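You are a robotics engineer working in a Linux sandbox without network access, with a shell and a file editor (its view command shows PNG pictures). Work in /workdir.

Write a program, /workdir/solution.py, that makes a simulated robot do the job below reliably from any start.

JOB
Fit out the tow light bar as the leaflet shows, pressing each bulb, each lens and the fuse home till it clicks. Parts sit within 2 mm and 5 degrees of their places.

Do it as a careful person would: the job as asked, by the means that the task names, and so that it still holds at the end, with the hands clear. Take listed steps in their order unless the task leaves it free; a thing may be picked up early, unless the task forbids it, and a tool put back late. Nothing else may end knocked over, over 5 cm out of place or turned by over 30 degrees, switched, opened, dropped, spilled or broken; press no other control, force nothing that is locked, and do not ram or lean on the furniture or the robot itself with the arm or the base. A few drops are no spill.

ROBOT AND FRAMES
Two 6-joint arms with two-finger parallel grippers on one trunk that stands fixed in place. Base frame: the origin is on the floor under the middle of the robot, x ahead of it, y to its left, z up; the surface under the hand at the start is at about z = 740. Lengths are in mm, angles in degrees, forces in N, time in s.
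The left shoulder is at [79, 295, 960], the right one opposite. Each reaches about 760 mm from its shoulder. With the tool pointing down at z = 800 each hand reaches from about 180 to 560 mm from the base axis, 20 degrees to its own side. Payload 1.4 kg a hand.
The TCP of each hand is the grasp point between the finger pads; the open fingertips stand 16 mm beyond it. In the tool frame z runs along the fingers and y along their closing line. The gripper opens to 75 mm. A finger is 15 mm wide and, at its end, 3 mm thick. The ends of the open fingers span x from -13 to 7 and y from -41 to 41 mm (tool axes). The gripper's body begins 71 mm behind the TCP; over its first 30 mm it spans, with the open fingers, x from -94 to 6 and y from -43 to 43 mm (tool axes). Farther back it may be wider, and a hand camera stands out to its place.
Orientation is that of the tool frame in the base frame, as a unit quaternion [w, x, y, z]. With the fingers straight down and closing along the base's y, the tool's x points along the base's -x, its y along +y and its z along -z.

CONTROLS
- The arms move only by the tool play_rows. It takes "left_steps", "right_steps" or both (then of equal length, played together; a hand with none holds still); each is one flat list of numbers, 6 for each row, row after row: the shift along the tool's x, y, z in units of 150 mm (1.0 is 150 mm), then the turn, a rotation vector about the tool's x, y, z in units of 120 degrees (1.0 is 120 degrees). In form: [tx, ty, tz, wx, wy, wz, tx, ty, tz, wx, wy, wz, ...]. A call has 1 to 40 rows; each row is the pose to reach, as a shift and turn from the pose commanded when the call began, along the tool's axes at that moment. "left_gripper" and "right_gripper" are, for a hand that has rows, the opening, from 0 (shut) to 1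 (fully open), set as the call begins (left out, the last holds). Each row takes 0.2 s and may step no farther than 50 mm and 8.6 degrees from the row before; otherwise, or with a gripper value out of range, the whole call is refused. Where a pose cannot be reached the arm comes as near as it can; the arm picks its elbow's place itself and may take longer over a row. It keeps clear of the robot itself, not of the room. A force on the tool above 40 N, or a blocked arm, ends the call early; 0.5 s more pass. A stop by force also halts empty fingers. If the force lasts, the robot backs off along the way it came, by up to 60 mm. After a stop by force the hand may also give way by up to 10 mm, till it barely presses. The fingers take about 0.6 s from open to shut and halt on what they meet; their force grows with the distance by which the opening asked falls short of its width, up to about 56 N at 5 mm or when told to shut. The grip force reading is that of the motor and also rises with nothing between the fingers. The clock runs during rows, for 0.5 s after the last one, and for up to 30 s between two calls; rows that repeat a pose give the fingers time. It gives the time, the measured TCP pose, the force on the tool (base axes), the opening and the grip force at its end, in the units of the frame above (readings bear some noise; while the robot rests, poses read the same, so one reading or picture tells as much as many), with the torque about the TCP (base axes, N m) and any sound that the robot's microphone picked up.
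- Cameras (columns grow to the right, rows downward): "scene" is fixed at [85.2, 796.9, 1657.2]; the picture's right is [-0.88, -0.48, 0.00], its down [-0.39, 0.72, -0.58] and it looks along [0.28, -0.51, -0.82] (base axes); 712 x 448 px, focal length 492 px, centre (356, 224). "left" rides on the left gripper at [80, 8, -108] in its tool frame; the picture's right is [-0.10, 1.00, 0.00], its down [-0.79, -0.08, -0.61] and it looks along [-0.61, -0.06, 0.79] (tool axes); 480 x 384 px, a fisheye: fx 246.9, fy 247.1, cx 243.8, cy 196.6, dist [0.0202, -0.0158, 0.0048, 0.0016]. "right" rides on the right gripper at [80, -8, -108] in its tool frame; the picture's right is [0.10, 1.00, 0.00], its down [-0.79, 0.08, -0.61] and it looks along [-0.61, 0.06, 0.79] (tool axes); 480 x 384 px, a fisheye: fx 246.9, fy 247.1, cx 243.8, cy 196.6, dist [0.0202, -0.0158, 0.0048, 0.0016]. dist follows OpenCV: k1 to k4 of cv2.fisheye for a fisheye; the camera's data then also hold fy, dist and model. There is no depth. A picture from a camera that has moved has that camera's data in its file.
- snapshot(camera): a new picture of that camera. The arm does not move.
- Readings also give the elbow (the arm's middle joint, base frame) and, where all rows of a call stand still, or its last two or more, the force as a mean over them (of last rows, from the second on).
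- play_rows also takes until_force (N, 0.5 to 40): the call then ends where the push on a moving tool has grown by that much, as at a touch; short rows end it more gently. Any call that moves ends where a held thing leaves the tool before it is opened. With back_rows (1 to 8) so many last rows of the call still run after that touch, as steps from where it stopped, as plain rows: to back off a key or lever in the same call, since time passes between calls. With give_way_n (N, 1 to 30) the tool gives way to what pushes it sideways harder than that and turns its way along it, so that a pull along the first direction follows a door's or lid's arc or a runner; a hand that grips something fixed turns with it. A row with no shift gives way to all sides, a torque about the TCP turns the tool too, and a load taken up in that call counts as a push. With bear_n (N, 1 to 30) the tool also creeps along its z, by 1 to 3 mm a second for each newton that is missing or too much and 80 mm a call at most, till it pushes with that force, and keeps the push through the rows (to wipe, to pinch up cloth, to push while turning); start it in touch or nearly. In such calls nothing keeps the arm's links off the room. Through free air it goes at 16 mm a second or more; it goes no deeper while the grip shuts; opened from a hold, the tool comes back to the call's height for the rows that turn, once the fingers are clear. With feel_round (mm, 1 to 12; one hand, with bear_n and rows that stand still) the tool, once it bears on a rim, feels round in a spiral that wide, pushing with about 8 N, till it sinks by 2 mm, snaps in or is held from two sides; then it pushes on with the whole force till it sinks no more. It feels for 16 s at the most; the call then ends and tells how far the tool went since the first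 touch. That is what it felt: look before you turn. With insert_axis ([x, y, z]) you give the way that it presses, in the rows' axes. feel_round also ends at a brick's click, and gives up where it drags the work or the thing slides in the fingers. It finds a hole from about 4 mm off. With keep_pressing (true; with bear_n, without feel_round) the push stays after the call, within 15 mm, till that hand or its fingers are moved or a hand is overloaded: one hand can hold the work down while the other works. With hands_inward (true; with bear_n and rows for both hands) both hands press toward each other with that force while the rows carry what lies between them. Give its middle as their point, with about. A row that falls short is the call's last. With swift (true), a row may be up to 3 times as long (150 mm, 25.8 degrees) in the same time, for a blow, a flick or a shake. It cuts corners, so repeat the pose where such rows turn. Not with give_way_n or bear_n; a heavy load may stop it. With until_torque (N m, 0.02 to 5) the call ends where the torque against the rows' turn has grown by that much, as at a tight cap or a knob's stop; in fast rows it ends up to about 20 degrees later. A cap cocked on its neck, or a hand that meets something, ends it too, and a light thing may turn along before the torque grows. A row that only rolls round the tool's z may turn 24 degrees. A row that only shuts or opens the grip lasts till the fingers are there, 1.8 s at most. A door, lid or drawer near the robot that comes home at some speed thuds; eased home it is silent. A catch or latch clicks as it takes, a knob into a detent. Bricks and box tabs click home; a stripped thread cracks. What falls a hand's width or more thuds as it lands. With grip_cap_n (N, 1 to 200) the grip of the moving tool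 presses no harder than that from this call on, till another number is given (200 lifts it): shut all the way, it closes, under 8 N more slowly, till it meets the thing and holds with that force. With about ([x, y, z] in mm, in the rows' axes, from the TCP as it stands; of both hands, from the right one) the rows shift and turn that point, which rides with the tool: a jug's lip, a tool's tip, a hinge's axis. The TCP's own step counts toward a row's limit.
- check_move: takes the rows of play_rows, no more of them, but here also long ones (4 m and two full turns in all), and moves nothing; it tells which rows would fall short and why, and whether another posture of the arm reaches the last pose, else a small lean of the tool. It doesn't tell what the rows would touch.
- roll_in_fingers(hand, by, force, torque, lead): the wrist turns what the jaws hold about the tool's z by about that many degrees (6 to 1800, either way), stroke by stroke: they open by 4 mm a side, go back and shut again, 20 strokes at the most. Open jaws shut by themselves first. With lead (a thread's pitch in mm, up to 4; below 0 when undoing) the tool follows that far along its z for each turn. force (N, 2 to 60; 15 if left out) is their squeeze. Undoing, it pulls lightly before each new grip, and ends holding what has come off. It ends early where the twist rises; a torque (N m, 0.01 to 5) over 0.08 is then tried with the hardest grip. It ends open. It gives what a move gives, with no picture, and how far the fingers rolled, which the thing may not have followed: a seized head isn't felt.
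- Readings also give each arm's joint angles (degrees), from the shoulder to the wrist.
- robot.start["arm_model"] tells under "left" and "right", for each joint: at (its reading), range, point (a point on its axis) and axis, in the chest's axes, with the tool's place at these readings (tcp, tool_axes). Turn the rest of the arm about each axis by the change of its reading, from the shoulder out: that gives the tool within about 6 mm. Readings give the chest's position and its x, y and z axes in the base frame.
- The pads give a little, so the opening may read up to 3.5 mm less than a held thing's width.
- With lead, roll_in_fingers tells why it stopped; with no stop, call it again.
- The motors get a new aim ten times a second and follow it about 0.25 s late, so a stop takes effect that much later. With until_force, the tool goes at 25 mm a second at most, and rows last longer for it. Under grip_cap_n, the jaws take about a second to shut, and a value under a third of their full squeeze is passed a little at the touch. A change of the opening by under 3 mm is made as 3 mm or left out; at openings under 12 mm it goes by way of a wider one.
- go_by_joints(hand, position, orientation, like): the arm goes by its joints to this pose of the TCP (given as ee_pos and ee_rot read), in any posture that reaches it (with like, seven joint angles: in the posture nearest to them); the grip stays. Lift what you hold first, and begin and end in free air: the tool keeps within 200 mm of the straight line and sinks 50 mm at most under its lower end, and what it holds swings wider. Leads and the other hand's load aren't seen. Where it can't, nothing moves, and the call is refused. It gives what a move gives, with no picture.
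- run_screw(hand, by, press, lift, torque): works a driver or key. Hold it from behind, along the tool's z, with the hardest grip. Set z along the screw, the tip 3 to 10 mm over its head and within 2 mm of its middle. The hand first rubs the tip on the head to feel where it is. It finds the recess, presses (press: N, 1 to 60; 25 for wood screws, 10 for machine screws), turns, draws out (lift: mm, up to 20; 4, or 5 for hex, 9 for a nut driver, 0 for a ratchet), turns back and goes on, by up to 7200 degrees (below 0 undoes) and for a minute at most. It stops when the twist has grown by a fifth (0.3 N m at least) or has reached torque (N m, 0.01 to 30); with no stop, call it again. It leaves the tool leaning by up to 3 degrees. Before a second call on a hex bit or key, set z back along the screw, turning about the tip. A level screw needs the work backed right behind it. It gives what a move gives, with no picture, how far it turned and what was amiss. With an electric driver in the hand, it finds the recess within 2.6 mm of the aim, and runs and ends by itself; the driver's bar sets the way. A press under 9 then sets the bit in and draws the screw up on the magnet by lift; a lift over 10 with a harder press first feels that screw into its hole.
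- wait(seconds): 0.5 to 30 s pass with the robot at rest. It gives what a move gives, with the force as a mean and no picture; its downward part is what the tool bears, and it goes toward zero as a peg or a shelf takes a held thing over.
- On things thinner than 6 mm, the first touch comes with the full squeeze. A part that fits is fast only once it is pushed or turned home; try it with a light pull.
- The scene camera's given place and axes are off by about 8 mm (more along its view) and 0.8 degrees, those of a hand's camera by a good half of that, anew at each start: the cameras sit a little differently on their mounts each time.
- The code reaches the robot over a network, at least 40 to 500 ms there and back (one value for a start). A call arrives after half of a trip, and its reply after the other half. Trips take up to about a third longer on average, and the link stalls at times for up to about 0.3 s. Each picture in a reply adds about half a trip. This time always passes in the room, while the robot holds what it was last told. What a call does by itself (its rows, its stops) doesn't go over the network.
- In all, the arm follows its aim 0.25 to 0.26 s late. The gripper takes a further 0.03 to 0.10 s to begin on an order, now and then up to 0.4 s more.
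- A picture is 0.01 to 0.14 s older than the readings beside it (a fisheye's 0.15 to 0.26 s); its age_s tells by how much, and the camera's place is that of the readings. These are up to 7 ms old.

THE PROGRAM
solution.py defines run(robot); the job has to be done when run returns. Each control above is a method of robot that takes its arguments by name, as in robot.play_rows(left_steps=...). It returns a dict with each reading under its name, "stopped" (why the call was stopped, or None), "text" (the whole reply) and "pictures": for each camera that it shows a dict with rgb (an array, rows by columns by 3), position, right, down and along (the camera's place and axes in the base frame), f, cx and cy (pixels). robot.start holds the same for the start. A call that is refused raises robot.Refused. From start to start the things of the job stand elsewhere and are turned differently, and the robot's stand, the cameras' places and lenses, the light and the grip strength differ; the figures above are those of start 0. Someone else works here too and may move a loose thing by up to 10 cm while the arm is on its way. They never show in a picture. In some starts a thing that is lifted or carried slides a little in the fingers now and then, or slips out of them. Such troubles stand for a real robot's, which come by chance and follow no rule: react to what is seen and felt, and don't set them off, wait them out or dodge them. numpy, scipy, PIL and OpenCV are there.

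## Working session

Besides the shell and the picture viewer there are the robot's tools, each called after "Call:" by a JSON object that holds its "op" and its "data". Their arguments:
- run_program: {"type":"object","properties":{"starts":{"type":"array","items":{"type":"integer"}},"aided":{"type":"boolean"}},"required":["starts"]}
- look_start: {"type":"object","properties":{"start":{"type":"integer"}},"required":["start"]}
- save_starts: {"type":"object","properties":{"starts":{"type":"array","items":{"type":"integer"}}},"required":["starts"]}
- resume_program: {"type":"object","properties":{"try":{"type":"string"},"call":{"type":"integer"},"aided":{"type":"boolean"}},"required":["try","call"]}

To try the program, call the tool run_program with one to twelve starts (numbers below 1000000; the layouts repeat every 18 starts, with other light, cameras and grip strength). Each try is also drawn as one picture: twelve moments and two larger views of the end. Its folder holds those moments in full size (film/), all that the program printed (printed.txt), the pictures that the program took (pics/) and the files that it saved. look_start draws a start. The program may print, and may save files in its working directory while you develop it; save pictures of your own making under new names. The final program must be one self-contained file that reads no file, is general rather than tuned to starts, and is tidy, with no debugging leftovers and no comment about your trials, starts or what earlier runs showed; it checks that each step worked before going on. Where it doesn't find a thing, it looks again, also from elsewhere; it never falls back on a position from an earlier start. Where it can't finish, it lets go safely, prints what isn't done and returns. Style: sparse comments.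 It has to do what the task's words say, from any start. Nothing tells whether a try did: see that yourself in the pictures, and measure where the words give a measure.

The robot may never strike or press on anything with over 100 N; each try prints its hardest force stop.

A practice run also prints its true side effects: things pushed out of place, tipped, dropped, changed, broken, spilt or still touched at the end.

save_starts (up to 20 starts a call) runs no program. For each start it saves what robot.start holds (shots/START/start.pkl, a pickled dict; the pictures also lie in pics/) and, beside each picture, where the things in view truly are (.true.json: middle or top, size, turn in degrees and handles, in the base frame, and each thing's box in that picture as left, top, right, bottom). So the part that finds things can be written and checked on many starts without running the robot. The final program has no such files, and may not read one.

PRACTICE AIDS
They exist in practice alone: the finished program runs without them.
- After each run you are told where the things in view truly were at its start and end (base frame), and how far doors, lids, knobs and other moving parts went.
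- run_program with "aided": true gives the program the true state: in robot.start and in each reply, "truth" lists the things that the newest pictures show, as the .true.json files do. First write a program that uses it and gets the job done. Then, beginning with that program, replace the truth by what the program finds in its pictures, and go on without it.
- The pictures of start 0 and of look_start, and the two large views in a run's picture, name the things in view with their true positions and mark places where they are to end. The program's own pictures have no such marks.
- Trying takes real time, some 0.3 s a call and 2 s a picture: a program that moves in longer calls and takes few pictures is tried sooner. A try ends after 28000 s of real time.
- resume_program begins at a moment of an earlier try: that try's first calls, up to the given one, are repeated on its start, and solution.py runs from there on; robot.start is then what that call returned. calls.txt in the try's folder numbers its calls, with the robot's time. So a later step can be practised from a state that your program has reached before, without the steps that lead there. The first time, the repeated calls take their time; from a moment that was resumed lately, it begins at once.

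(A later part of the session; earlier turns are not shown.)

```bash
cd /workdir && cat src/d_hand.py src/e_model.py src/f_parts.py
```

```text
# ---------------------------------------------------------------- the hand

FULL_OPENING = 75.0
FINGER_FRONT = 6.0
# Sections of a finger in tool axes: z, x of the back edge, inner and outer face beyond the half opening.
FINGER = np.array([[12.5, -5, 0, 2.7], [1.5, -14, -0.2, 4.6], [-13.5, -29, 0.8, 7.2], [-31.5, -48, 2.6, 14.6],
                   [-47.5, -75, 3.7, 21.4], [-55, -94, 4.2, 24], [-72, -94, 4.5, 24]])
FINGERTIP = FINGER[0, 0]


def finger_outline(opening):
    rows = []
    for side in (1, -1):
        line = [(back, side * (opening / 2 + inner), z) for z, back, inner, _ in FINGER[3::-1]]
        line.append((FINGER_FRONT, side * opening / 2, FINGERTIP))
        line += [(FINGER_FRONT, side * (opening / 2 + outer), z) for z, _, _, outer in FINGER[:5]]
        line = line[::-side]
        rows += [straight(a, b, 5, (1, 0, 0)) for a, b in zip(line, line[1:])]
    return np.vstack(rows)


def cover_hand(view, tool, opening):
    for side in (1, -1):
        sections = [corners((back, FINGER_FRONT), side * (opening / 2 + np.array([inner, outer])), (z,))
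                    for z, back, inner, outer in FINGER]
        for a, b in zip(sections, sections[1:]):
            view.cover(np.vstack([a, b]), tool, 2)
    view.cover(corners((-94, 8), np.linspace(-43, 43, 5), (-64, -110)), tool, 3)


def finger_points():
    """Points on the shut fingers, and the side that each opens to."""
    rows = []
    for z in (12.5, 7, 1.5, -6, -13.5, -22, -31.5, -37, -42, -47.5, -55, -72):
        back, inner, outer = (np.interp(-z, -FINGER[:, 0], FINGER[:, k]) for k in (1, 2, 3))
        for x, side in itertools.product(np.linspace(back, FINGER_FRONT, 3 + int(-back / 18)), (1, -1)):
            rows += [(x, side * y, z, side) for y in (inner, outer)]
    return np.array(rows)


FINGER_POINTS = finger_points()


def hand_balls(opening, mount):
    """Balls (x, y, z, radius) that stand for the fingers, the body and the camera."""
    camera = mount[:3, 3] - 11 * mount[:3, 2]
    body = [(x, y, -82, 15) for x in (-80, -56, -32, -8) for y in (-29, 0, 29)]
    body += [(-44, 0, -115, 32), (-44, 0, -145, 32), (-80, 0, -105, 22), (-44, 0, -185, 65), (*camera, 17)]
    body += [(*(camera + share * ((-14, 0, -135) - camera)), 10) for share in (0.25, 0.5, 0.75)]
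    spread = np.outer(np.r_[FINGER_POINTS[:, 3], np.zeros(len(body))], (0, 0.5, 0, 0))
    return np.vstack([FINGER_POINTS * (1, 1, 1, 0), body]) + np.multiply.outer(opening, spread)


# ------------------------------------------------------------- calibration

def read_pose(reading, side):
    w, x, y, z = reading[side + "_ee_rot"]
    return frame(Rotation.from_quat([x, y, z, w]).as_matrix(), reading[side + "_ee_pos"])


def gravity_torques(pose, points, axes):
    centres = [(points[..., 1, :] + points[..., 2, :]) / 2, (points[..., 2, :] + points[..., 3, :]) / 2,
               points[..., 4, :], pose[..., :3, 3] - 110 * pose[..., :3, 2] - 40 * pose[..., :3, 0]]
    torques = 0
    for centre, mass, joints in zip(centres, (1.2, 1.0, 0.4, 0.8), (2, 3, 4, 6)):
        moment = np.cross(centre[..., None, :] - points, -0.00981 * mass * UP)
        torques = torques + dot(axes, moment) * (np.arange(6) < joints)
    return torques


class ArmModel:
    """Where tool and camera truly are for given joint readings, learnt from sightings of the bar."""

    # Twist of the base, joint offsets, sag per N m, twist of the camera's mount about the TCP.
    SIGMA = np.r_[200, 400, 10, 0.015, 0.015, 0.15, 0, [0.04] * 5, 0, 0.002, 0.002, 0.005, 0.005, 0,
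                  0.4, 0.4, 0.5, 0.008, 0.008, 0.008]
    PLAY = 0.12 * DEG

    def __init__(self, start, side):
        joints = np.array(start["arm_model"][side]["point"]) + start["chest position"]
        self.base = shift(joints[0, 0], joints[0, 1], joints[1, 2])
        picture = start["pictures"][side]
        axes = Rotation.from_matrix(np.c_[picture["right"], picture["down"], picture["along"]]).as_matrix()
        self.given_mount = inv(read_pose(start, side)) @ frame(axes, picture["position"])
        self.mount_known = False
        self.guess = shift(-550, 0, -TABLE_Z) @ self.base
        self.values = np.zeros(len(self.SIGMA))
        self.sightings = []

    def placed(self, values=None):
        return self.guess @ twist((self.values if values is None else values)[..., :6])

    def mount(self, values=None):
        return twist((self.values if values is None else values)[..., 18:]) @ self.given_mount

    def errors(self, q, values=None):
        values = self.values if values is None else values
        return values[..., 6:12] + values[..., 12:18] * gravity_torques(*chain(q))

    def tool(self, q, values=None):
        return self.placed(values) @ chain(q + self.errors(q, values))[0]

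    def joints(self, pose):
        """The joint readings at which the tool truly has this pose."""
        true = joints_for(inv(self.placed()) @ pose)
        return true - self.errors(true - self.errors(true))

    def jacobian(self, q, point):
        base = self.placed()
        local = jacobian(q + self.errors(q), (inv(base) @ np.r_[point, 1])[:3])
        return np.kron(np.eye(2), base[:3, :3]) @ local

    def robot_base(self):
        """The frame in which the robot reads its poses, as far as the tool's true place tells."""
        q = np.array([sighting[0] for sighting in self.sightings] or [TUCKED])
        return shift(*np.mean(self.tool(q) - self.base @ chain(q)[0], axis=0)[:3, 3])

    def learn_mount(self, picture, opening):
        view, outline = View(picture, self.given_mount), finger_outline(opening)
        sigma = [4, 4, 4, 0.008, 0.008, 0.008]
        fits = [Fit([view], shift(*guess), lambda _, pose: seen_from(view.eye(pose), outline), sigma,
                    (8, 5, 3, 2, 1.5, 1.5), 5) for guess in corners((-4, 4), (-4, 4), (-4, 4))]
        best = max(fits, key=lambda fit: fit.hits)
        if best.share > 0.45:
            self.given_mount, self.mount_known = inv(best.pose) @ self.given_mount, True

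    def learn(self, q, camera, information):
        play = self.jacobian(q, np.zeros(3)) * self.PLAY
        noise = 4 * inv(information + 1e-6 * np.eye(6)) + play @ play.T + np.diag([0.1] * 3 + [1e-6] * 3)
        self.sightings.append((q, inv(camera), np.linalg.cholesky(inv(noise)).T))
        qs, seen, whiten = (np.array(column) for column in zip(*self.sightings))
        probes = np.vstack([0 * self.SIGMA, np.diag(self.SIGMA * 1e-4)])
        for _ in range(4):
            values = (self.values + probes)[:, None]
            gap = untwist(self.tool(qs, values) @ self.mount(values) @ seen)
            misfit = np.einsum("nij,knj->kni", whiten, gap)
            misfit /= np.sqrt(1 + np.sum(misfit[0] ** 2, axis=1, keepdims=True) / 40)
            slope = (misfit[1:] - misfit[0]).reshape(len(self.SIGMA), -1) * 1e4
            drift = self.values / np.maximum(self.SIGMA, 1e-9)
            step = np.linalg.solve(slope @ slope.T + np.eye(len(slope)), -slope @ misfit[0].ravel() - drift)
            self.values = self.values + step * self.SIGMA


# --------------------------------------------------------------- the parts

class Solid:
    """A prism with round corners, given by its extents in the frame of a pose."""

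    def __init__(self, pose, xs, ys, zs, radius=0.0):
        low, high = np.array([xs, ys, zs], float).T
        self.into, self.half, self.radius = inv(pose @ shift(*(low + high) / 2)), (high - low) / 2, radius

    def local(self, points):
        return points @ self.into[:3, :3].T + self.into[:3, 3]

    def distance(self, points):
        x, y, z = np.moveaxis(np.abs(self.local(points)) - self.half + (self.radius, self.radius, 0), -1, 0)
        side = np.hypot(np.maximum(x, 0), np.maximum(y, 0)) + np.minimum(np.maximum(x, y), 0) - self.radius
        return np.hypot(np.maximum(side, 0), np.maximum(z, 0)) + np.minimum(np.maximum(side, z), 0)

    def hides(self, eye, points, margin=0.0):
        start = self.local(eye)
        way = self.local(points) - start + 1e-9
        middle, half = -start / way, (self.half + margin - 0.2 * self.radius) / np.abs(way)
        return (middle - half).max(axis=-1).clip(0) < (middle + half).min(axis=-1).clip(None, 1)


def rod(radius, low, high):
    return (-radius, radius), (-radius, radius), (low, high), radius


def lathe(*profile):
    return np.vstack([circle(radius, 40, z) for radius, z in profile])


@dataclass
class Pinch:
    """Ways to take a part as it lies that will do to move it across the table."""

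    along: float            # the middle of the pinch on the part's axis
    width: float
    headings: tuple = tuple(range(0, 180, 15))
    breadth: float = 0.0    # how much a skew widens it
    slopes: tuple = (0,)
    shorts: tuple = (0,)    # how far short of the middle the fingers may stay


@dataclass(eq=False)
class Kind:
    """A kind of part in one attitude on the table. Its z points up once it is fitted."""

    name: str
    pieces: list            # convex point sets, the colour mix that rises outward, the heights that show
    bodies: list
    tint: tuple             # the mix of log colours that tells it from the wood
    blob: tuple             # least and most radius of that colour from above
    pinches: list           # the first is the one square to its axis
    foot: float             # how far its lower end is under the origin
    rest: float             # height of the origin on the table
    pad: tuple              # where the pinch sits between the fingers
    squeeze: float
    lean: float = 20 * DEG  # the tool's best angle to its axis
    lying: float = 0.0
    spins: int = 24
    skew: float = 0.01      # how freely it turns between the pads, other than round their line
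    wobble: float = 0.01    # how far it may tilt as it rests
    close_up: list = None
    righted: "Kind" = None  # if it has fallen over, what a quarter turn makes of it

    @property
    def upright(self):
        return self.righted.upright if self.righted else self

    @property
    def sideways(self):
        return np.sin(self.lying) > 0.5

    @property
    def width(self):
        return self.pinches[0].width

    @property
    def shapes(self):
        return [points for points, _, _ in self.pieces]

    @property
    def hull(self):
        return np.vstack(self.shapes + [circle(body[3], 40, body[2][0]) for body in self.bodies if len(body) > 3])

    @property
    def top(self):
        return max(body[2][1] for body in self.bodies)

    @property
    def slack(self):
        """How it may sit in the fingers, by the tool's axes: as usual, after sliding, and when taken askew."""
        skew = self.skew
        return [(1, 0.3, 1, skew, 0.025, skew), (4, 0.3, 4, skew, 0.1, skew), (1.5, 0.3, 1.5, 6 * skew, 0.025, 6 * skew)]

    def resting(self, x, y, yaw=0.0):
        return shift(x, y, self.rest) @ spin(yaw) @ frame(rot([0, self.lying, 0]))

    def righting(self):
        """Its pose just over the table, a quarter turn nearer to upright."""
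        turned = frame(rot([0, self.lying - 88 * DEG, 0]))
        return shift(z=1.5 - apply(turned, self.hull)[:, 2].min()) @ turned

    def outline(self, view, pose):
        rows = []
        for points, mix, (low, high) in self.pieces:
            edges = silhouette(view.eye(pose), points, mix, 1.5)
            rows.append(edges[(edges[:, 2] > low) & (edges[:, 2] < high)])
        return np.vstack(rows)

    def details(self, view, pose):
        """The edges that show from close by, against any background."""
        return np.vstack([silhouette(view.eye(pose), points, GREY, 1.5) for points in self.close_up or self.shapes])


def lens(name, mix, tint):
    dome = lathe((25.6, -16), (25.6, 5.7), (24.1, 14.8), (20.5, 25.5), (14.9, 34.3), (8.5, 39.2))
    return Kind(name, [(dome, mix, WHOLE)], [rod(25.6, -16, 18), rod(22, 18, 32), rod(15, 32, 41)], tint, (11, 40),
                [Pinch(0, 51, shorts=(0, 8))], foot=16.0, rest=16.0, pad=(0, 0, 9.5), squeeze=30)


def fallen(righted, lying, rest, pinch, **more):
    return replace(righted, righted=righted, lying=lying * DEG, lean=(lying - 38) * DEG, rest=rest, pinches=[pinch],
                   spins=24 if lying == 180 else 2, **more)


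def fallen_lens(kind):
    on_side = fallen(kind, 105, 26.7, Pinch(-3, 51, (-10, 0, 10), 20), pad=(0, 0, 5))
    return on_side, fallen(on_side, 180, 41.0, Pinch(-3, 51), wobble=0.15)


WHOLE = (-np.inf, np.inf)
PALE = (0, 0, 1)
WHITE = lens("white lens", -COOL, PALE)
RED = lens("red lens", (-0.6, 0.6, 0), (1, -1, 0))
AMBER = lens("amber lens", (-0.5, 0, 0.5), (0, 1, -1))
CUP = Kind("cup", [(lathe((21.9, 3)), -COOL, WHOLE)], [rod(21.9, -14, 3)], None, None,
           [Pinch(0, 43, shorts=(0, 7, 12))], foot=14.0, rest=14.0, pad=(0, 0, 8), squeeze=30,
           close_up=[lathe((21.7, 3)), lathe((20.1, 3)), lathe((21.6, 3), (21.6, -14))])
CUP_ON_EDGE = fallen(CUP, 90, 21.9, Pinch(-5.5, 43, (-10, 0, 10), 17), tint=PALE, blob=(4, 20),
                     pieces=[(lathe((21.9, 3), (21.9, -14)), -COOL, WHOLE)])
CUP_OVERTURNED = fallen(CUP_ON_EDGE, 180, 3.0, Pinch(-5.5, 43, shorts=(0, 7)), tint=None,
                        pieces=[(lathe((21.9, -14)), -COOL, WHOLE)])
BULB = Kind("bulb", [(lathe((6, -16.5), (10.9, -7.5), (12.5, -1.5), (12.3, 3.5), (10.8, 8.5), (8, 12.5), (1.5, 14.8)),
                      -COOL, (-15, np.inf)),
                     (lathe((6.4, -30.5), (6.6, -16.5)), (-0.3, -0.7, 0.7), (-np.inf, -17.5))],
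            [rod(12.5, -9, 9), rod(8, -30.5, 15)], PALE, (5, 18),
            [Pinch(0, 25, range(-45, 46, 15), slopes=range(-30, 31, 15), shorts=(-4, 0, 4)),
             Pinch(-8, 46, (75, 90, 105), shorts=(-4, 0, 4))],
            foot=30.5, rest=12.5, pad=(-1, 0, 5), squeeze=25, lean=45 * DEG, lying=79 * DEG, skew=0.035)
FUSE = Kind("fuse", [(corners((-4.1, 4.1), (-14.4, 14.4), (-10.7, 10.7)), (1, -1, 0), WHOLE)]
            + [(corners((-0.3, 0.3), (4.4 * side, 12.5 * side), (-23.3, -10.7)), -COOL, (-np.inf, -13.5))
               for side in (1, -1)],
            [((-4.1, 4.1), (-14.4, 14.4), (-23.3, 10.7))], (-1, 1, 0), (4, 20),
            [Pinch(0, 29, (-24, -12, 0, 12, 24), 21, shorts=(-5, 0, 5)), Pinch(-6.3, 34, (78, 90, 102), 29, shorts=(-7, 7))],
            foot=23.3, rest=4.4, pad=(-2, 0, 11), squeeze=35, lean=55 * DEG, lying=90 * DEG, spins=2)
KINDS = CUP, BULB, WHITE, RED, AMBER, FUSE
FALLEN = CUP_ON_EDGE, CUP_OVERTURNED, *fallen_lens(WHITE), *fallen_lens(RED), *fallen_lens(AMBER)


@dataclass(eq=False)
class Part:
    kind: Kind
    pose: np.ndarray
    belief: float = 0.0
    clarity: float = 0.0    # how well the latest views showed its pose

    @property
    def place(self):
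        return self.pose[:3, 3]

    @property
    def yaw(self):
        return np.arctan2(-self.pose[0, 1], self.pose[1, 1])

    @property
    def on_bar(self):
        return self.place[2] > BAR_TOP + 8

    def solids(self):
        return [Solid(self.pose, *body) for body in self.kind.bodies]

    def is_like(self, other):
        turned = self.kind.sideways and abs(wrap(self.yaw - other.yaw)) > 25 * DEG
        return self.kind is other.kind and norm(self.place - other.place) < 7 and not turned

    def overlaps(self, other):
        return norm((self.place - other.place)[:2]) < 0.4 * (self.kind.width + other.kind.width)
```

```bash
cd /workdir && cat src/g_scene.py src/h_arm.py src/i_survey.py
```

```text
# --------------------------------------------------------------- the scene

TABLE_X, TABLE_Y = (-395.0, 330.0), (-640.0, 600.0)
TABLE = Solid(np.eye(4), TABLE_X, TABLE_Y, (-50, 0))
CELL = 2.0
RACK, LEAFLET = ((-20, 20), (-152.5, 152.5)), ((0, 40), (-216, 216))
RACK_TOP, LEAFLET_LEAN = 19.0, 30 * DEG


def robot_body(base):
    """The robot's mounting plate and shoulders."""
    return [Solid(base, (-200, 165), (-445, 445), (845, 905))] + [
        Solid(base @ shift(60, y), *rod(75, 900, 1020)) for y in (-297, 297)]


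def table_grid(step, z):
    return np.stack(np.broadcast_arrays(np.arange(*TABLE_X, step)[:, None], np.arange(*TABLE_Y, step), z), -1)


def sharpness(eyes, points):
    """How well a place is seen: 1 from 250 mm straight above."""
    distance = norm(eyes - points, axis=-1)
    return ((eyes - points)[..., 2] / distance).clip(0) ** 2 * 250 / distance.clip(150)


def room(tools, balls, solids):
    """How near the balls come to any solid, for each pose of the tool."""
    points = apply(tools, balls[..., :3])
    radii = np.broadcast_to(balls[..., 3], points.shape[:-1])
    gaps = np.full(len(points), 60.0)
    for solid in solids:
        near = solid.distance(tools[:, :3, 3] - 100 * tools[:, :3, 2]) < 200
        gaps[near] = np.minimum(gaps[near], (solid.distance(points[near]) - radii[near]).min(axis=-1))
    return gaps


def plan_view(view, z):
    """The table from above as log colours over that of the wood, and where that is known."""
    pixels = view.pixels(table_grid(CELL, z))
    tone, known = np.log(view.colours(pixels).clip(0) + 12), view.is_free(pixels)
    wood = np.log(np.median(view.rgb[view.free > 0], axis=0) + 12) if view.free.any() else 0
    return tone - wood, known


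def peaks(score, least, apart):
    top = cv2.dilate(score, np.ones((2 * int(apart / CELL) + 1,) * 2))
    _, _, _, middles = cv2.connectedComponentsWithStats(((score == top) & (score > least)).astype(np.uint8))
    return middles[1:, ::-1].round().astype(int)


def ring_contrast(plan, known, radius):
    grey, total = (plan @ COOL).astype(np.float32), 0
    for way in circle(1 / CELL, 24)[:, :2]:
        inner, outer = (tuple(-np.round(way * r).astype(int)) for r in (radius - 1, radius + 3))
        step = (np.roll(grey, inner, (0, 1)) - np.roll(grey, outer, (0, 1))).clip(-0.1, 0.2)
        total = total + step * np.roll(known, outer, (0, 1)) / (24 * 0.2)
    return total


def fit_part(kind, views, pose, reaches, freedom=12.0):
    sigma = [freedom, freedom, 1.0, kind.wobble, kind.wobble, 0.4 if kind.sideways else 0.001]
    return Fit(views, pose, kind.outline, sigma, reaches, 6.0)


def is_overturned(view, place):
    """Whether a cup shows its even, matt underside rather than its patchy mirror."""
    rings = (circle(7, 32, 17), np.vstack([circle(radius, 32, 17) for radius in (13, 15.5, 18)]))
    hole, face = (np.log(view.colours(view.pixels(ring + place * (1, 1, 0))).clip(0) + 12) @ COOL for ring in rings)
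    dark, bright = np.percentile(face, (10, 90))
    return dark - np.median(hole) > bright - dark - 0.3


def spot_parts(view, kinds):
    """Guesses at the parts that a view of the bare table shows."""
    level = 15.0
    plan, known = plan_view(view, level)
    grid = table_grid(CELL, level)
    known &= sharpness(view.pose[:3, 3], grid) > 0.12
    for kind in kinds:
        if kind.tint is None:
            spots = peaks(ring_contrast(plan, known, kind.width / 2), 0.35, 16)
        else:
            patches = cv2.morphologyEx(np.uint8(plan @ kind.tint > 0.65), cv2.MORPH_CLOSE, np.ones((3, 3))) * known
            radii = CELL * cv2.distanceTransform(patches, cv2.DIST_L2, 5)
            spots = [spot for spot in peaks(radii, kind.blob[0], 12) if radii[tuple(spot)] < kind.blob[1]]
        for spot in spots:
            x, y, _ = view.on_level(view.pixels(grid[tuple(spot)]), kind.rest + 3)
            yaws = np.arange(0, 360, 45) * DEG if kind.sideways else [0]
            fit = max((fit_part(kind, [view], kind.resting(x, y, yaw), (7, 4, 2.5, 2)) for yaw in yaws),
                      key=lambda fit: fit.hits)
            if fit.share > 0.25:
                yield Part(kind, fit.pose)


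def match_board(evidence, extents, margin, yaws):
    """Where a rectangle fits best on a plan of evidence for it."""
    span = np.arange(-250, 251, CELL)
    cells = np.stack(np.broadcast_arrays(span[:, None], span, 0), -1)
    best = (-np.inf, None)
    for yaw in yaws:
        inside = Solid(spin(yaw), *extents, (-99, 99)).distance(cells)
        behind = (cells @ spin(yaw)[:3, 0] > extents[0][1]) & (margin > 20)
        kernel = (inside < 0) - 1.0 * ((inside >= 0) & (inside < margin) & ~behind)
        score = cv2.filter2D(evidence, -1, kernel, borderType=cv2.BORDER_CONSTANT)
        at = np.unravel_index(np.argmax(score), score.shape)
        best = max(best, (score[at] / np.sum(inside < 0), shift(*table_grid(CELL, 0)[at]) @ spin(yaw)), key=lambda b: b[0])
    return best[1] if best[0] > 0.35 else None


class Scene:
    def __init__(self, robot_base):
        self.robot_base = robot_base
        self.rack = self.leaflet = None
        self.loose, self.fitted = [], []
        self.kinds = list(KINDS)    # those looked for

    def expect_fallen(self, kind):
        self.kinds += [other for other in FALLEN if other.upright is kind.upright and other not in self.kinds]

    def furniture(self):
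        here = np.eye(4)
        solids = [Solid(here, BAR_X, BAR_Y, (0, BAR_TOP), 6),
                  Solid(shift(*HOLDER[:2]), (-7.5, 7.5), (-17.5, 17.5), (0, HOLDER[2]))] + robot_body(self.robot_base)
        solids += [Solid(shift(y=y), (-66, 55), (-15, 15), (0, 13)) for y in (190, -230)]
        for socket in SOCKETS:
            solids += [Solid(shift(*socket), *rod(31, 0, RING_Z + 3)), Solid(shift(*socket), *rod(9.6, 0, SOCKET_TOP))]
        if self.rack is not None:
            solids.append(Solid(self.rack, *RACK, (0, RACK_TOP)))
        if self.leaflet is not None:
            solids.append(Solid(self.leaflet @ frame(rot([0, LEAFLET_LEAN, 0])), (-4, 180), (-220, 220), (-4, 305)))
        return solids

    def obstacles(self, but=None):
        unknown = [Solid(np.eye(4), (80, 400), (-450, 450), (0, 270))] if self.leaflet is None else []
        return self.furniture() + unknown + self.parts(but)

    def parts(self, but=None):
        return [solid for part in self.loose + self.fitted if part is not but for solid in part.solids()]

    def bare(self, view):
        """The view with only those pixels left that would show the bare table."""
        rows, columns = np.indices(view.free.shape)[:, ::2, ::2]
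        ground = view.on_level(np.stack([columns, rows], -1) + 0.5, 0)
        keep = TABLE.distance(ground) < 0.1
        for solid in self.furniture() + [solid for part in self.fitted for solid in part.solids()]:
            keep[keep] = ~solid.hides(view.pose[:3, 3], ground[keep], 1.5)
        view = copy.copy(view)
        view.free = view.free & keep.repeat(2, axis=0).repeat(2, axis=1)
        return view

    def place_furniture(self, views):
        known, self.rack, self.leaflet = (self.rack, self.leaflet), None, None
        tan = pale = weight = 0
        for view in map(self.bare, views):
            (high, shown), (low, _) = plan_view(view, RACK_TOP), plan_view(view, 0)
            trust = shown * sharpness(view.pose[:3, 3], table_grid(CELL, 0)) ** 2
            tan = tan + trust * ((high[..., 0] > 0.3) & (np.abs(high[..., 2] - high[..., 0]) < 0.3))
            pale = pale + trust * (low[..., 2] > 0.65)
            weight = weight + trust
        behind = table_grid(CELL, 0)[..., 0] > BAR_X[1]
        found = (match_board(tan / (weight + 1e-3), RACK, 8, np.arange(-30, 30.1, 1) * DEG),
                 match_board(pale / (weight + 1e-3) * behind, LEAFLET, 25, np.arange(-30, 30.1, 1.5) * DEG))
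        self.rack, self.leaflet = (old if new is None else new for old, new in zip(known, found))

    def shown(self, view, part):
        """The share of a part's outline that stands out against the bare table."""
        edges = apply(part.pose, part.kind.outline(view, part.pose)[:, :3])
        shown = view.is_free(view.pixels(edges))
        for other in self.loose:
            if other.belief > 1 and 30 < norm(other.place - part.place) < 150:
                for solid in other.solids():
                    shown &= ~solid.hides(view.pose[:3, 3], edges)
        return shown.mean()

    def update(self, views):
        """Adds what the views show, and weighs each loose part by how well its outline fits."""
        views = [self.bare(view) for view in views]
        spotted = [list(spot_parts(view, self.kinds)) for view in views]
        for guess in itertools.chain(*spotted):
            if not any(part.is_like(guess) for part in self.loose):
                self.loose.append(copy.copy(guess))
        for part in self.loose:
            belief, part.clarity = min(part.belief, 1.5), 0.0
            for view, guesses in zip(views, spotted):
                sharp = min(sharpness(view.pose[:3, 3], part.place), 0.8)
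                shown = self.shown(view, part) if sharp > 0.1 and not part.on_bar else 0
                if shown > 0.3:
                    starts = [part.pose] + [guess.pose for guess in guesses if part.is_like(guess)]
                    fit = max((fit_part(part.kind, [view], start, (5, 3, 2, 2), 4.0) for start in starts),
                              key=lambda fit: fit.hits)
                    if CUP_OVERTURNED in self.kinds and part.kind in (CUP, CUP_OVERTURNED) and shown > 0.7:
                        fit.share *= is_overturned(view, fit.pose[:3, 3]) == (part.kind is CUP_OVERTURNED)
                    belief += 6 * (fit.share / shown - 0.38) * shown * min(sharp / 0.3, 1)
                    if fit.share / shown > 0.4 and fit.share * sharp > max(part.clarity, 0.1):
                        part.clarity, part.pose = fit.share * sharp, fit.pose
            part.belief = belief
        parts, self.loose = self.loose, []
        for part in sorted(parts, key=lambda part: -part.belief):
            if part.belief > 0.3 and not any(part.overlaps(other) for other in self.loose):
                self.loose.append(part)


# ------------------------------------------------------------------ motion

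class Trouble(Exception):
    """A step did not go as planned."""


def between(a, b, stride=46.0, turn=8.2 * DEG, least=0):
    """Poses on the straight way from a to b, without a."""
    gap = untwist(inv(a) @ b)
    n = int(max(norm(gap[:3]) / stride, norm(gap[3:]) / turn, least)) + 1
    return list(a @ twist(np.outer(np.arange(1, n + 1) / n, gap)))


def allowed(q):
    return np.clip(q, JOINT_LOW, JOINT_HIGH)


class Arm:
    ROW_UNITS = np.repeat([150, 120 * DEG], 3)

    def __init__(self, robot, side):
        self.robot, self.side = robot, side
        self.outward = 1 if side == "left" else -1
        self.model = ArmModel(robot.start, side)
        self.reading = robot.start
        self.aim = read_pose(robot.start, side)
        self.adrift = False     # after a stop, the aim is only roughly known till the hand is in free air
        self.fix = np.eye(4)
        self.load = None        # the part in the fingers, posed in the tool's frame
        self.clicks = 0

    @property
    def q(self):
        return joints_for(inv(self.model.base) @ read_pose(self.reading, self.side))

    @property
    def aim_q(self):
        return joints_for(inv(self.model.base) @ self.aim)

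    @property
    def pose(self):
        return self.fix @ self.model.tool(self.q)

    @property
    def opening(self):
        return self.reading[self.side + "_grip_width"]

    @property
    def push(self):
        return self.reading[self.side + "_ft_force"][2]

    @property
    def foot(self):
        return (self.pose @ self.load.pose @ (0, 0, -self.load.kind.foot, 1))[:3]

    def balls(self, opening):
        balls = hand_balls(opening, self.model.mount())
        if self.load is None:
            return balls
        points = apply(self.load.pose, self.load.kind.hull[::5])
        points = np.broadcast_to(np.c_[points, np.zeros(len(points))], balls.shape[:-2] + (len(points), 4))
        return np.concatenate([balls, points], axis=-2)

    def aim_at(self, q):
        return self.model.base @ chain(q)[0]

    def joints(self, pose):
        return self.model.joints(inv(self.fix) @ pose)

    def call(self, name, **arguments):
        try:
            reply = getattr(self.robot, name)(**arguments)
        except self.robot.Refused as refusal:
            raise Trouble(f"{self.side} arm: {refusal}")
        self.clicks += bool(re.search("heard.*(snap|click)", reply["text"]))
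        return reply

    def play(self, aims, opening=None, **options):
        """Plays poses, given in the robot's own frame, as rows."""
        if opening is not None:
            options[self.side + "_gripper"] = float(np.clip(opening / FULL_OPENING, 0, 1))
        aims = [step for a, b in zip([self.aim] + aims, aims) for step in between(a, b)]
        for first in range(0, len(aims), 20):
            batch = np.array(aims[first:first + 20])
            rows = untwist(inv(self.aim) @ batch) / self.ROW_UNITS
            self.reading = self.call("play_rows", **{self.side + "_steps": rows.ravel().tolist()}, **options)
            self.aim = batch[-1]
            short = re.search(".*out of reach.*", self.reading["text"])
            if self.reading["stopped"] or short:
                self.aim, self.adrift = read_pose(self.reading, self.side), True
                raise Trouble(f"{self.side} arm: {self.reading['stopped'] or short[0]}")

    def move(self, q, stride, rests=1, **options):
        """Takes the aim straight to where these joints would put it."""
        aim, swing = self.aim_at(allowed(q)), np.abs(allowed(q) - self.aim_q).max()
        self.play(between(self.aim, aim, stride, stride * DEG / 3, 2 * swing / DEG / stride) + [aim] * rests, **options)

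    def reach(self, pose, stride, carry=np.inf, **options):
        """Moves straight by what the tool lacks of the pose, so that its lag is made up for, as far as carry."""
        lag = norm((self.aim - read_pose(self.reading, self.side))[:3, 3])
        self.move(self.joints(pose) + (self.aim_q - self.q) * min(1, carry / (lag + 1e-6)), stride, **options)

    def glide(self, pose, stride=12.0, carry=8.0, **options):
        self.reach(pose, stride, carry, **options)
        if norm(self.pose[:3, 3] - pose[:3, 3]) > 14:
            self.relax()
            raise Trouble(f"{self.side} arm: held back")

    def rise(self, height):
        """Straight up, at first only so far that nothing is torn if the hand is caught."""
        start = self.pose
        self.glide(shift(z=22) @ start, 6.0, 0.0)
        self.glide(shift(z=height) @ start)

    def relax(self):
        self.move(self.q, 12.0)

    def settle(self, pose, within, tries=4):
        for _ in range(tries):
            gap = untwist(inv(self.pose) @ pose)
            if norm((pose - self.pose)[:3, 3] * (1, 1, 0.5)) < within and norm(gap[3:]) < 0.8 * DEG:
                break
            self.glide(self.pose @ twist(0.8 * gap))

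    def give(self, q, point):
        """How far the soft joints give for each newton of an upward push at a point."""
        return self.model.jacobian(q, point)[2] / JOINT_STIFFNESS

    def press(self, pose, point, force, stride=6.0):
        """Aims past a pose by as much as it takes to push straight down at a point with this force."""
        q = self.joints(pose)
        self.move(q - force * self.give(q, point), stride, rests=2)

    def follow(self, waypoints, **options):
        """Goes through joint readings, evenly in the joints."""
        if self.adrift:
            self.aim, self.adrift = read_pose(self.reading, self.side), False
        self.fix = np.eye(4)
        aims, q = [], self.aim_q
        for goal in allowed(waypoints):
            fine = self.aim_at(np.linspace(q, goal, 200))
            steps = untwist(inv(fine[:-1]) @ fine[1:])
            lengths = np.maximum(norm(steps[:, :3], axis=1) / 35, norm(steps[:, 3:], axis=1) / (7 * DEG))
            rows = np.r_[0, np.cumsum(lengths.clip(np.abs(goal - q).max() / 199 / (8 * DEG)))]
            aims += list(fine[np.searchsorted(rows, np.linspace(0, rows[-1], int(rows[-1]) + 2)[1:] - 1e-9)])
            q = goal
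        self.play(aims + aims[-1:] * 2, **options)

    def grip(self, opening, rows=4, **options):
        self.play([self.aim] * rows, opening, **options)

    def snapshot(self):
        return self.call("snapshot", camera=self.side)["pictures"][self.side]

    def look(self):
        view = View(self.snapshot(), self.pose @ self.model.mount())
        view.arm, view.q = self, self.q
        cover_hand(view, self.pose, self.opening)
        return view


def route(arm, scene, goal, opening):
    """Joint waypoints to the goal, drawing the arm in and up as far as is needed."""
    solids, balls = scene.obstacles() + [TABLE], arm.balls(opening)
    for share in (0, 0.2, 0.4, 0.7, 1):
        stops = [arm.q] + [q + share * (tucked(q[0]) - q) for q in (arm.q, goal)] + [goal]
        path = np.vstack([np.linspace(a, b, n) for a, b, n in zip(stops, stops[1:], (10, 50, 10))])
        gaps = np.minimum(room(arm.model.tool(path), balls, solids), room(arm.aim_at(path), balls, robot_body(np.eye(4))))
        if gaps.min() >= min(25, gaps[0] - 4, gaps[-1] - 4):
            break
    return stops[1:] if share else [goal]


class Lookouts:
    """Safe postures to take pictures from."""

    def __init__(self, arm, scene, random):
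        low, high = (-70, 200, -110, -100, -35), (95, 640, 110, 100, 40)
        swivel, reach, height, turn, tilt = random.uniform(low, high, (4000, 5)).T
        swivel = arm.outward * swivel * DEG
        places = np.c_[reach * np.cos(swivel), reach * np.sin(swivel), height]
        q = joints_for(frame(tool_axes(swivel + turn * DEG, tilt * DEG), places))
        q = q[(joint_room(q) > 8 * DEG) & (np.abs(q[:, 4]) < 30 * DEG)]
        tools = arm.model.tool(q)
        safe = room(tools, arm.balls(FULL_OPENING), scene.obstacles()) > 45
        self.q = q[safe & (tools[:, 1, 3] > TABLE_Y[0]) & (tools[:, 1, 3] < TABLE_Y[1])]
        self.cameras = arm.model.tool(self.q) @ arm.model.mount()
        self.solids = scene.furniture() + [solid for part in scene.fitted for solid in part.solids()]
        self.lens = View(arm.robot.start["pictures"][arm.side], arm.model.mount())
        cover_hand(self.lens, np.eye(4), FULL_OPENING)
        self.lens.free = cv2.erode(self.lens.free, np.ones((41, 41)), borderValue=0)

    def sight(self, points, cameras, solids=()):
        """How well each camera shows each point."""
        eyes = cameras[:, None, :3, 3]
        shown = self.lens.is_free(self.lens.pixels(apply(inv(cameras), points), self.lens.pose))
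        for solid in solids:
            near = solid.distance(points) < 130
            shown[:, near] &= ~solid.hides(eyes, points[near])
        return shown * sharpness(eyes, points)

    def for_bar(self, known):
        """A posture that shows much of the bar and differs from the known ones."""
        worth = self.sight(BAR_CREASES[::7, :3], self.cameras).clip(0, 1.2).sum(axis=1)
        novelty = np.min([norm((self.q - q) * (2, 1.5, 1, 1, 1.5, 0.6), axis=1) for q in known], axis=0)
        return self.q[np.argmax(np.minimum(worth, (0.55 if len(known) > 1 else 0.9) * worth.max()) * novelty)]

    def covering(self, points, views, most):
        """Postures that, with the views at hand, show each point about twice."""
        need = np.full(len(points), 1.2)
        for view in views:
            need -= self.sight(points, view.pose[None], self.solids)[0].clip(0, 0.6)
        gains, chosen = self.sight(points, self.cameras, self.solids).clip(0, 0.6), []
        for _ in range(most):
            worth = np.minimum(gains, need.clip(0)).sum(axis=1)
            best = np.argmax(worth)
            if worth[best] < 0.015 * len(points):
                break
            chosen.append(self.q[best])
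            need = need - gains[best]
            gains[norm(self.cameras[:, :3, 3] - self.cameras[best, :3, 3], axis=1) < 80] = 0
        return sorted(chosen, key=lambda q: q[0])
```

```bash
cd /workdir && cat src/j_plan.py; cat sm.py
```

```text
# ---------------------------------------------------------------- planning

HOVER, FINGER_GAP, GRAZE = 70.0, 5.0, 5.0
PRESS_OPENING, PRESS_POINT, HARDEST_PRESS = 5.0, np.array([3.0, 0.0, FINGERTIP]), 36.0


@dataclass(eq=False)
class Slot:
    """A place on the bar, with the heights of a part's foot where it enters and where it is home."""

    kind: Kind
    place: np.ndarray
    mouth: float
    home: float
    name: str
    touch: float = 4.0      # the push that tells it from a miss
    drop: float = 3.0       # from how far above its home the part is let go

    @property
    def pose(self):
        return shift(*self.place[:2], self.home + self.kind.foot)

    def holds(self, foot):
        return norm((foot - self.place)[:2]) < 8 and foot[2] < self.mouth - 5


def leaflet_steps():
    def at_sockets(kind, numbers, mouth, home, **more):
        return [Slot(kind, SOCKETS[n], mouth, home, f"{kind.name} {n + 1}", **more) for n in numbers]

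    lenses = [at_sockets(kind, numbers, 56.0, 40.0, touch=2.5)
              for kind, numbers in ((WHITE, [2]), (RED, [1, 3]), (AMBER, [0, 4]))]
    return [at_sockets(CUP, range(5), SOCKET_TOP, BAR_TOP, touch=2.0, drop=7.0), at_sockets(BULB, range(5), SOCKET_TOP, 42.3),
            *lenses, [Slot(FUSE, HOLDER, HOLDER[2], 41.0, "fuse")]]


@dataclass
class Move:
    cost: float
    arm: Arm = None
    part: Part = None
    grip: np.ndarray = None     # the tool in the part's frame
    width: float = 0.0
    opening: float = 0.0
    goal: np.ndarray = None
    slot: Slot = None

    def tool_at(self, height):
        """The pose of the tool that has the foot of its load at this height over the slot."""
        return shift(z=height - self.slot.home) @ self.goal @ inv(self.arm.load.pose)


LEANS = np.arange(-60, 57, 4) * DEG     # from a kind's best


def true_grips(kind):
    """Grips square to the part's axis, by lean and by turn round that axis."""
    leaning = frame(tool_axes(0.0, kind.lean + LEANS), kind.pinches[0].along * UP) @ shift(*-np.array(kind.pad))
    return spin(np.linspace(0, 2 * np.pi, kind.spins, endpoint=False)) @ leaning[:, None]


def rough_grips(kind):
    """Grips on a part as it lies, with their widths, openings and costs."""
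    rest, rows = kind.resting(0, 0), []
    for pinch in kind.pinches:
        for heading, flip, slope, short in itertools.product(pinch.headings, (0, 180), pinch.slopes, pinch.shorts):
            skew = (heading - np.median(pinch.headings)) * DEG * kind.sideways
            place = shift(*(rest @ (0, 0, pinch.along, 1))[:3]) @ spin((heading + flip) * DEG) @ shift(x=-short)
            opening = pinch.width + pinch.breadth * abs(np.sin(skew)) + 2 * FINGER_GAP
            fingers = FINGER_POINTS[:, :3] + np.outer(FINGER_POINTS[:, 3], (0, opening / 2, 0))
            cost = 2 * (pinch is not kind.pinches[0]) + (skew / 0.5) ** 2 + (short / 5) ** 2
            for tilt in range(-44, 53, 8):
                tool = place @ frame(rot([slope * DEG, 0, 0]) @ tool_axes(0.0, tilt * DEG)) @ shift(*-np.array(kind.pad))
                lift = np.clip(2 - apply(tool, fingers)[:, 2].min(), 0, 4)
                rows.append((inv(rest) @ shift(z=lift) @ tool, pinch.width, opening, cost))
    return [np.array(column) for column in zip(*rows)]


def strain(arm, tools, openings, solids):
    """How awkward it is to bring the open hand straight down to each of these poses; grazing is a last resort."""
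    cost = np.full(tools.shape[:-2], np.inf)
    able = (tools[..., 2, 2] < -0.2) & (np.abs(tools[..., 2, 1]) < 0.6)
    able[able] = joint_room(joints_for(inv(arm.model.placed()) @ tools[able])) > -5 * DEG
    if not able.any():
        return cost
    tools, balls = tools[able], arm.balls(np.broadcast_to(openings, able.shape)[able])
    q = arm.model.joints(np.array([tools, shift(z=HOVER) @ tools]))
    limit = joint_room(q).min(axis=0) / DEG
    heights = (apply(tools, balls[..., :3])[..., 2] - balls[..., 3]).min(axis=-1)
    gap = np.where((heights > -1) & (limit > 0), 4 + 1.5 * heights, -np.inf)
    for read in arm.aim_at(q):
        to_robot = room(read, balls, robot_body(np.eye(4))) - 8
        gap = np.where(to_robot > -1, np.minimum(gap, to_robot), -np.inf)
    for rise in (0, 10, 25, 45, HOVER):
        clear = gap > -GRAZE
        gap[clear] = np.minimum(gap[clear], room(shift(z=rise) @ tools[clear], balls[clear], solids))
    awkward = (((9 - gap).clip(0) / 2.5) ** 2 + ((14 - limit).clip(0) / 5) ** 2 + (q[0, :, 4] / (30 * DEG)) ** 2
               + (q[0, :, 5] / (90 * DEG)) ** 2 + (tools[:, 2, 1] / 0.3) ** 2
               + 5 * ((-gap).clip(0) + (2 - limit).clip(0) + (0.5 - heights).clip(0)))
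    cost[able] = np.where(gap > -GRAZE, awkward, np.inf)
    return cost


class Planner:
    """Chooses the next move: a part to its slot, or to a spot from which that can be done."""

    DETOUR = 8.0

    def __init__(self, arms, scene, random):
        self.arms, self.scene, self.random = arms, scene, random
        self.rough = {kind: rough_grips(kind) for kind in KINDS + FALLEN}
        self.mishaps = []

    def strains(self, part, grips, openings, more=()):
        """The cost of each grip on a part, for each arm; after mishaps the choice is left partly to chance."""
        solids = [solid for solid in [*self.scene.obstacles(but=part), *more] if solid.distance(part.place) < 280]
        costs = np.array([strain(arm, part.pose @ grips, openings, solids) for arm in self.arms])
        return costs + sum(map(part.overlaps, self.mishaps)) * (2 + 4 * self.random.random(costs.shape))

    def spots(self, kind):
        """Free places on the table, near to where both arms reach, each in twelve turns."""
        points = table_grid(20.0, 15.0).reshape(-1, 3)
        points = points[(points[:, 0] > TABLE_X[0] + 70) & (np.abs(points[:, 1]) < 520)]
        gap = np.min([solid.distance(points) for solid in self.scene.obstacles()], axis=0)
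        middle = apply(self.scene.robot_base, np.array([[330, 0, TABLE_Z]]))
        worth = np.minimum(gap, 90) - 0.12 * norm(points - middle, axis=1) - 999 * (gap < kind.width / 2 + 25)
        spots = []
        for _ in range(7):
            best = points[np.argmax(worth)]
            worth[norm(points - best, axis=1) < 90] = -np.inf
            spots.append(shift(*best[:2]) @ spin(np.arange(0, 360, 30) * DEG))
        return np.vstack(spots)

    def goals(self, kind, slots):
        """Where a part goes next, and the cost of each grip there: its slots or, if it has fallen, spots to right it on."""
        poses = self.spots(kind) @ kind.righting() if kind.righted else [shift(z=slot.drop) @ slot.pose for slot in slots]
        grips = true_grips(kind)
        return poses, np.array([self.strains(Part(kind, pose), grips, kind.width + 2 * FINGER_GAP) for pose in poses])

    def forwarding(self, part, slots, poses, puts):
        """The best move of a part to one of its goals."""
        kind, grips = part.kind, true_grips(part.kind)
        opening = kind.width + 2 * FINGER_GAP
        takes = self.strains(part, grips, opening)
        costs = takes.min(axis=-1) + puts.min(axis=-1) + (LEANS / (20 * DEG if kind.lying else 30 * DEG)) ** 2
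        n, arm, lean = best = np.unravel_index(np.argmin(costs), costs.shape)
        take, put = grips[lean, takes[arm, lean].argmin()], grips[lean, puts[best].argmin()]
        slot, pose = (None, poses[n]) if kind.righted else (slots[n], slots[n].pose)
        return Move(costs[best], self.arms[arm], part, take, kind.width, opening, pose @ put @ inv(take), slot)

    def shifting(self, parts, slots, goals):
        """The best move of one of the parts to a spot from which it can go on."""
        kind, moves = parts[0].kind, [Move(np.inf)]
        spots, same = self.spots(kind) @ kind.resting(0, 0), 1 if kind.sideways else 12
        onward = np.repeat([self.forwarding(Part(kind, spot), slots, *goals).cost for spot in spots[::same]], same)
        grips, widths, openings, roughness = self.rough[kind]
        for part in parts:
            solids = self.scene.obstacles(but=part)
            for arm, take in zip(self.arms, self.strains(part, grips, openings) + roughness):
                for n in np.argsort(take)[:min(8, np.isfinite(take).sum())]:
                    costs = take[n] + 0.5 * strain(arm, spots @ grips[n], openings[n], solids) + onward.clip(0, 60)
                    moves.append(Move(costs.min() + self.DETOUR, arm, part, grips[n], widths[n], openings[n],
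                                      spots[costs.argmin()]))
        return min(moves, key=lambda move: move.cost)

    def laying(self, arm):
        """A move that puts what the arm holds back on the table."""
        kind, grip = arm.load.kind, inv(arm.load.pose)
        turns = spin(np.linspace(0, 2 * np.pi, kind.spins if kind.sideways else 1, endpoint=False))
        goals = ((self.spots(kind) @ kind.resting(0, 0))[:, None] @ turns).reshape(-1, 4, 4)
        opening = arm.opening + 2 * FINGER_GAP
        goals = np.vstack([shift(z=rise) @ goals for rise in (0, 4, 10)])
        costs = strain(arm, goals @ grip, opening, self.scene.obstacles()) + 9 * (goals[:, 2, 3] - kind.rest)
        if not np.isfinite(costs.min()):
            raise Trouble(f"no place to put the {kind.name} down")
        return Move(costs.min(), arm, None, grip, arm.opening, opening, goals[costs.argmin()])

    def pressing(self, part, last):
        """The arm and the pose with which the fingertips best push on a part's top: with no load on the wrist."""
        top, best = part.place + part.kind.top * UP, (np.inf, None, None)
        axes = tool_axes(np.arange(0, 360, 10)[:, None] * DEG, np.arange(4, 50, 4) * DEG).reshape(-1, 3, 3)
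        tools = frame(axes, top) @ shift(*-PRESS_POINT)
        for arm, costs in zip(self.arms, self.strains(part, inv(part.pose) @ tools, PRESS_OPENING)):
            for n in np.flatnonzero(np.isfinite(costs)):
                q = arm.model.joints(tools[n])
                give = HARDEST_PRESS * arm.give(q, top)
                cost = costs[n] + 2 * (arm is not last) + (norm(give[3:]) / (8 * DEG)) ** 2 + 99 * (joint_room(q - give) < 0)
                best = min(best, (cost, arm, tools[n]), key=lambda choice: choice[0])
        if best[1] is None:
            raise Trouble(f"no way to press on the {part.kind.name}")
        return best[1:]

    def candidates(self, slots):
        return [part for part in self.scene.loose if part.kind.upright is slots[0].kind][:len(slots)]

    def rescuing(self, steps):
        """A move that fetches a part from where the fitted parts would fence it in."""
        fence = []
        for slots in steps:
            fence += [solid for slot in slots for solid in Part(slot.kind, slot.pose).solids()]
            for part in self.candidates(slots):
                if abs(part.place[0]) < 170 and not part.on_bar:
                    grips, _, openings, roughness = self.rough[part.kind]
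                    now, later = ((self.strains(part, grips, openings, more) + roughness).min() for more in ((), fence))
                    if later > now + 4:
                        return self.shifting([part], slots, self.goals(part.kind, slots))
        return Move(np.inf)

    def next_move(self, steps):
        slots = steps[0]
        parts = [part for part in self.scene.loose if part.on_bar] or self.candidates(slots)
        if not parts:
            return Move(np.inf)
        rescue = Move(np.inf) if parts[0].on_bar else self.rescuing(steps)
        if rescue.part:
            return rescue
        kind = min((part.kind for part in parts), key=lambda kind: kind.lying)
        parts, goals = [part for part in parts if part.kind is kind], self.goals(kind, slots)
        moves = [self.forwarding(part, slots, *goals) for part in parts]
        if min(move.cost for move in moves) > self.DETOUR + 3:
            moves.append(self.shifting(parts, slots, goals))
        return min([Move(np.inf)] + moves, key=lambda move: move.cost)
"""summary of a batch: presses, touches, troubles"""
import sys,glob,re
for r in sorted(glob.glob(f'runs/{sys.argv[1]}_*'),key=lambda r:int(r.split('start')[1])):
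    out=[];tr=[];cur=None
    for l in open(r+'/log.txt'):
        w=l.split()
        if len(w)<2: continue
        if w[1]=='MOVE':
            m=re.search(r'\] (left|right) \S+ (.*) (\S+)$',l)
            cur=[w[2][0]+('>' if '[' in m.group(2) else ''),0,''];out.append(cur)
        if w[1]=='touch': cur[1]+=1
        if w[1]=='press':
            v=re.findall(r'-?\d+\.?\d*',l);cur[2]=f':{float(v[7]):.0f}'+('' if 'True' in l else '!')
        if w[1]=='TROUBLE': tr.append(w[0]+' '+re.sub(r'stopped in row \d+ \(\w+ hand\): |(left|right) arm: ','',' '.join(w[2:]))[:48]);cur and out.append(['T',0,''])
    print(r[9:],' '.join(a+'.'*b+c for a,b,c in out))
    if tr: print('     ','; '.join(tr[:int(sys.argv[2]) if sys.argv[2:] else 8]))
```

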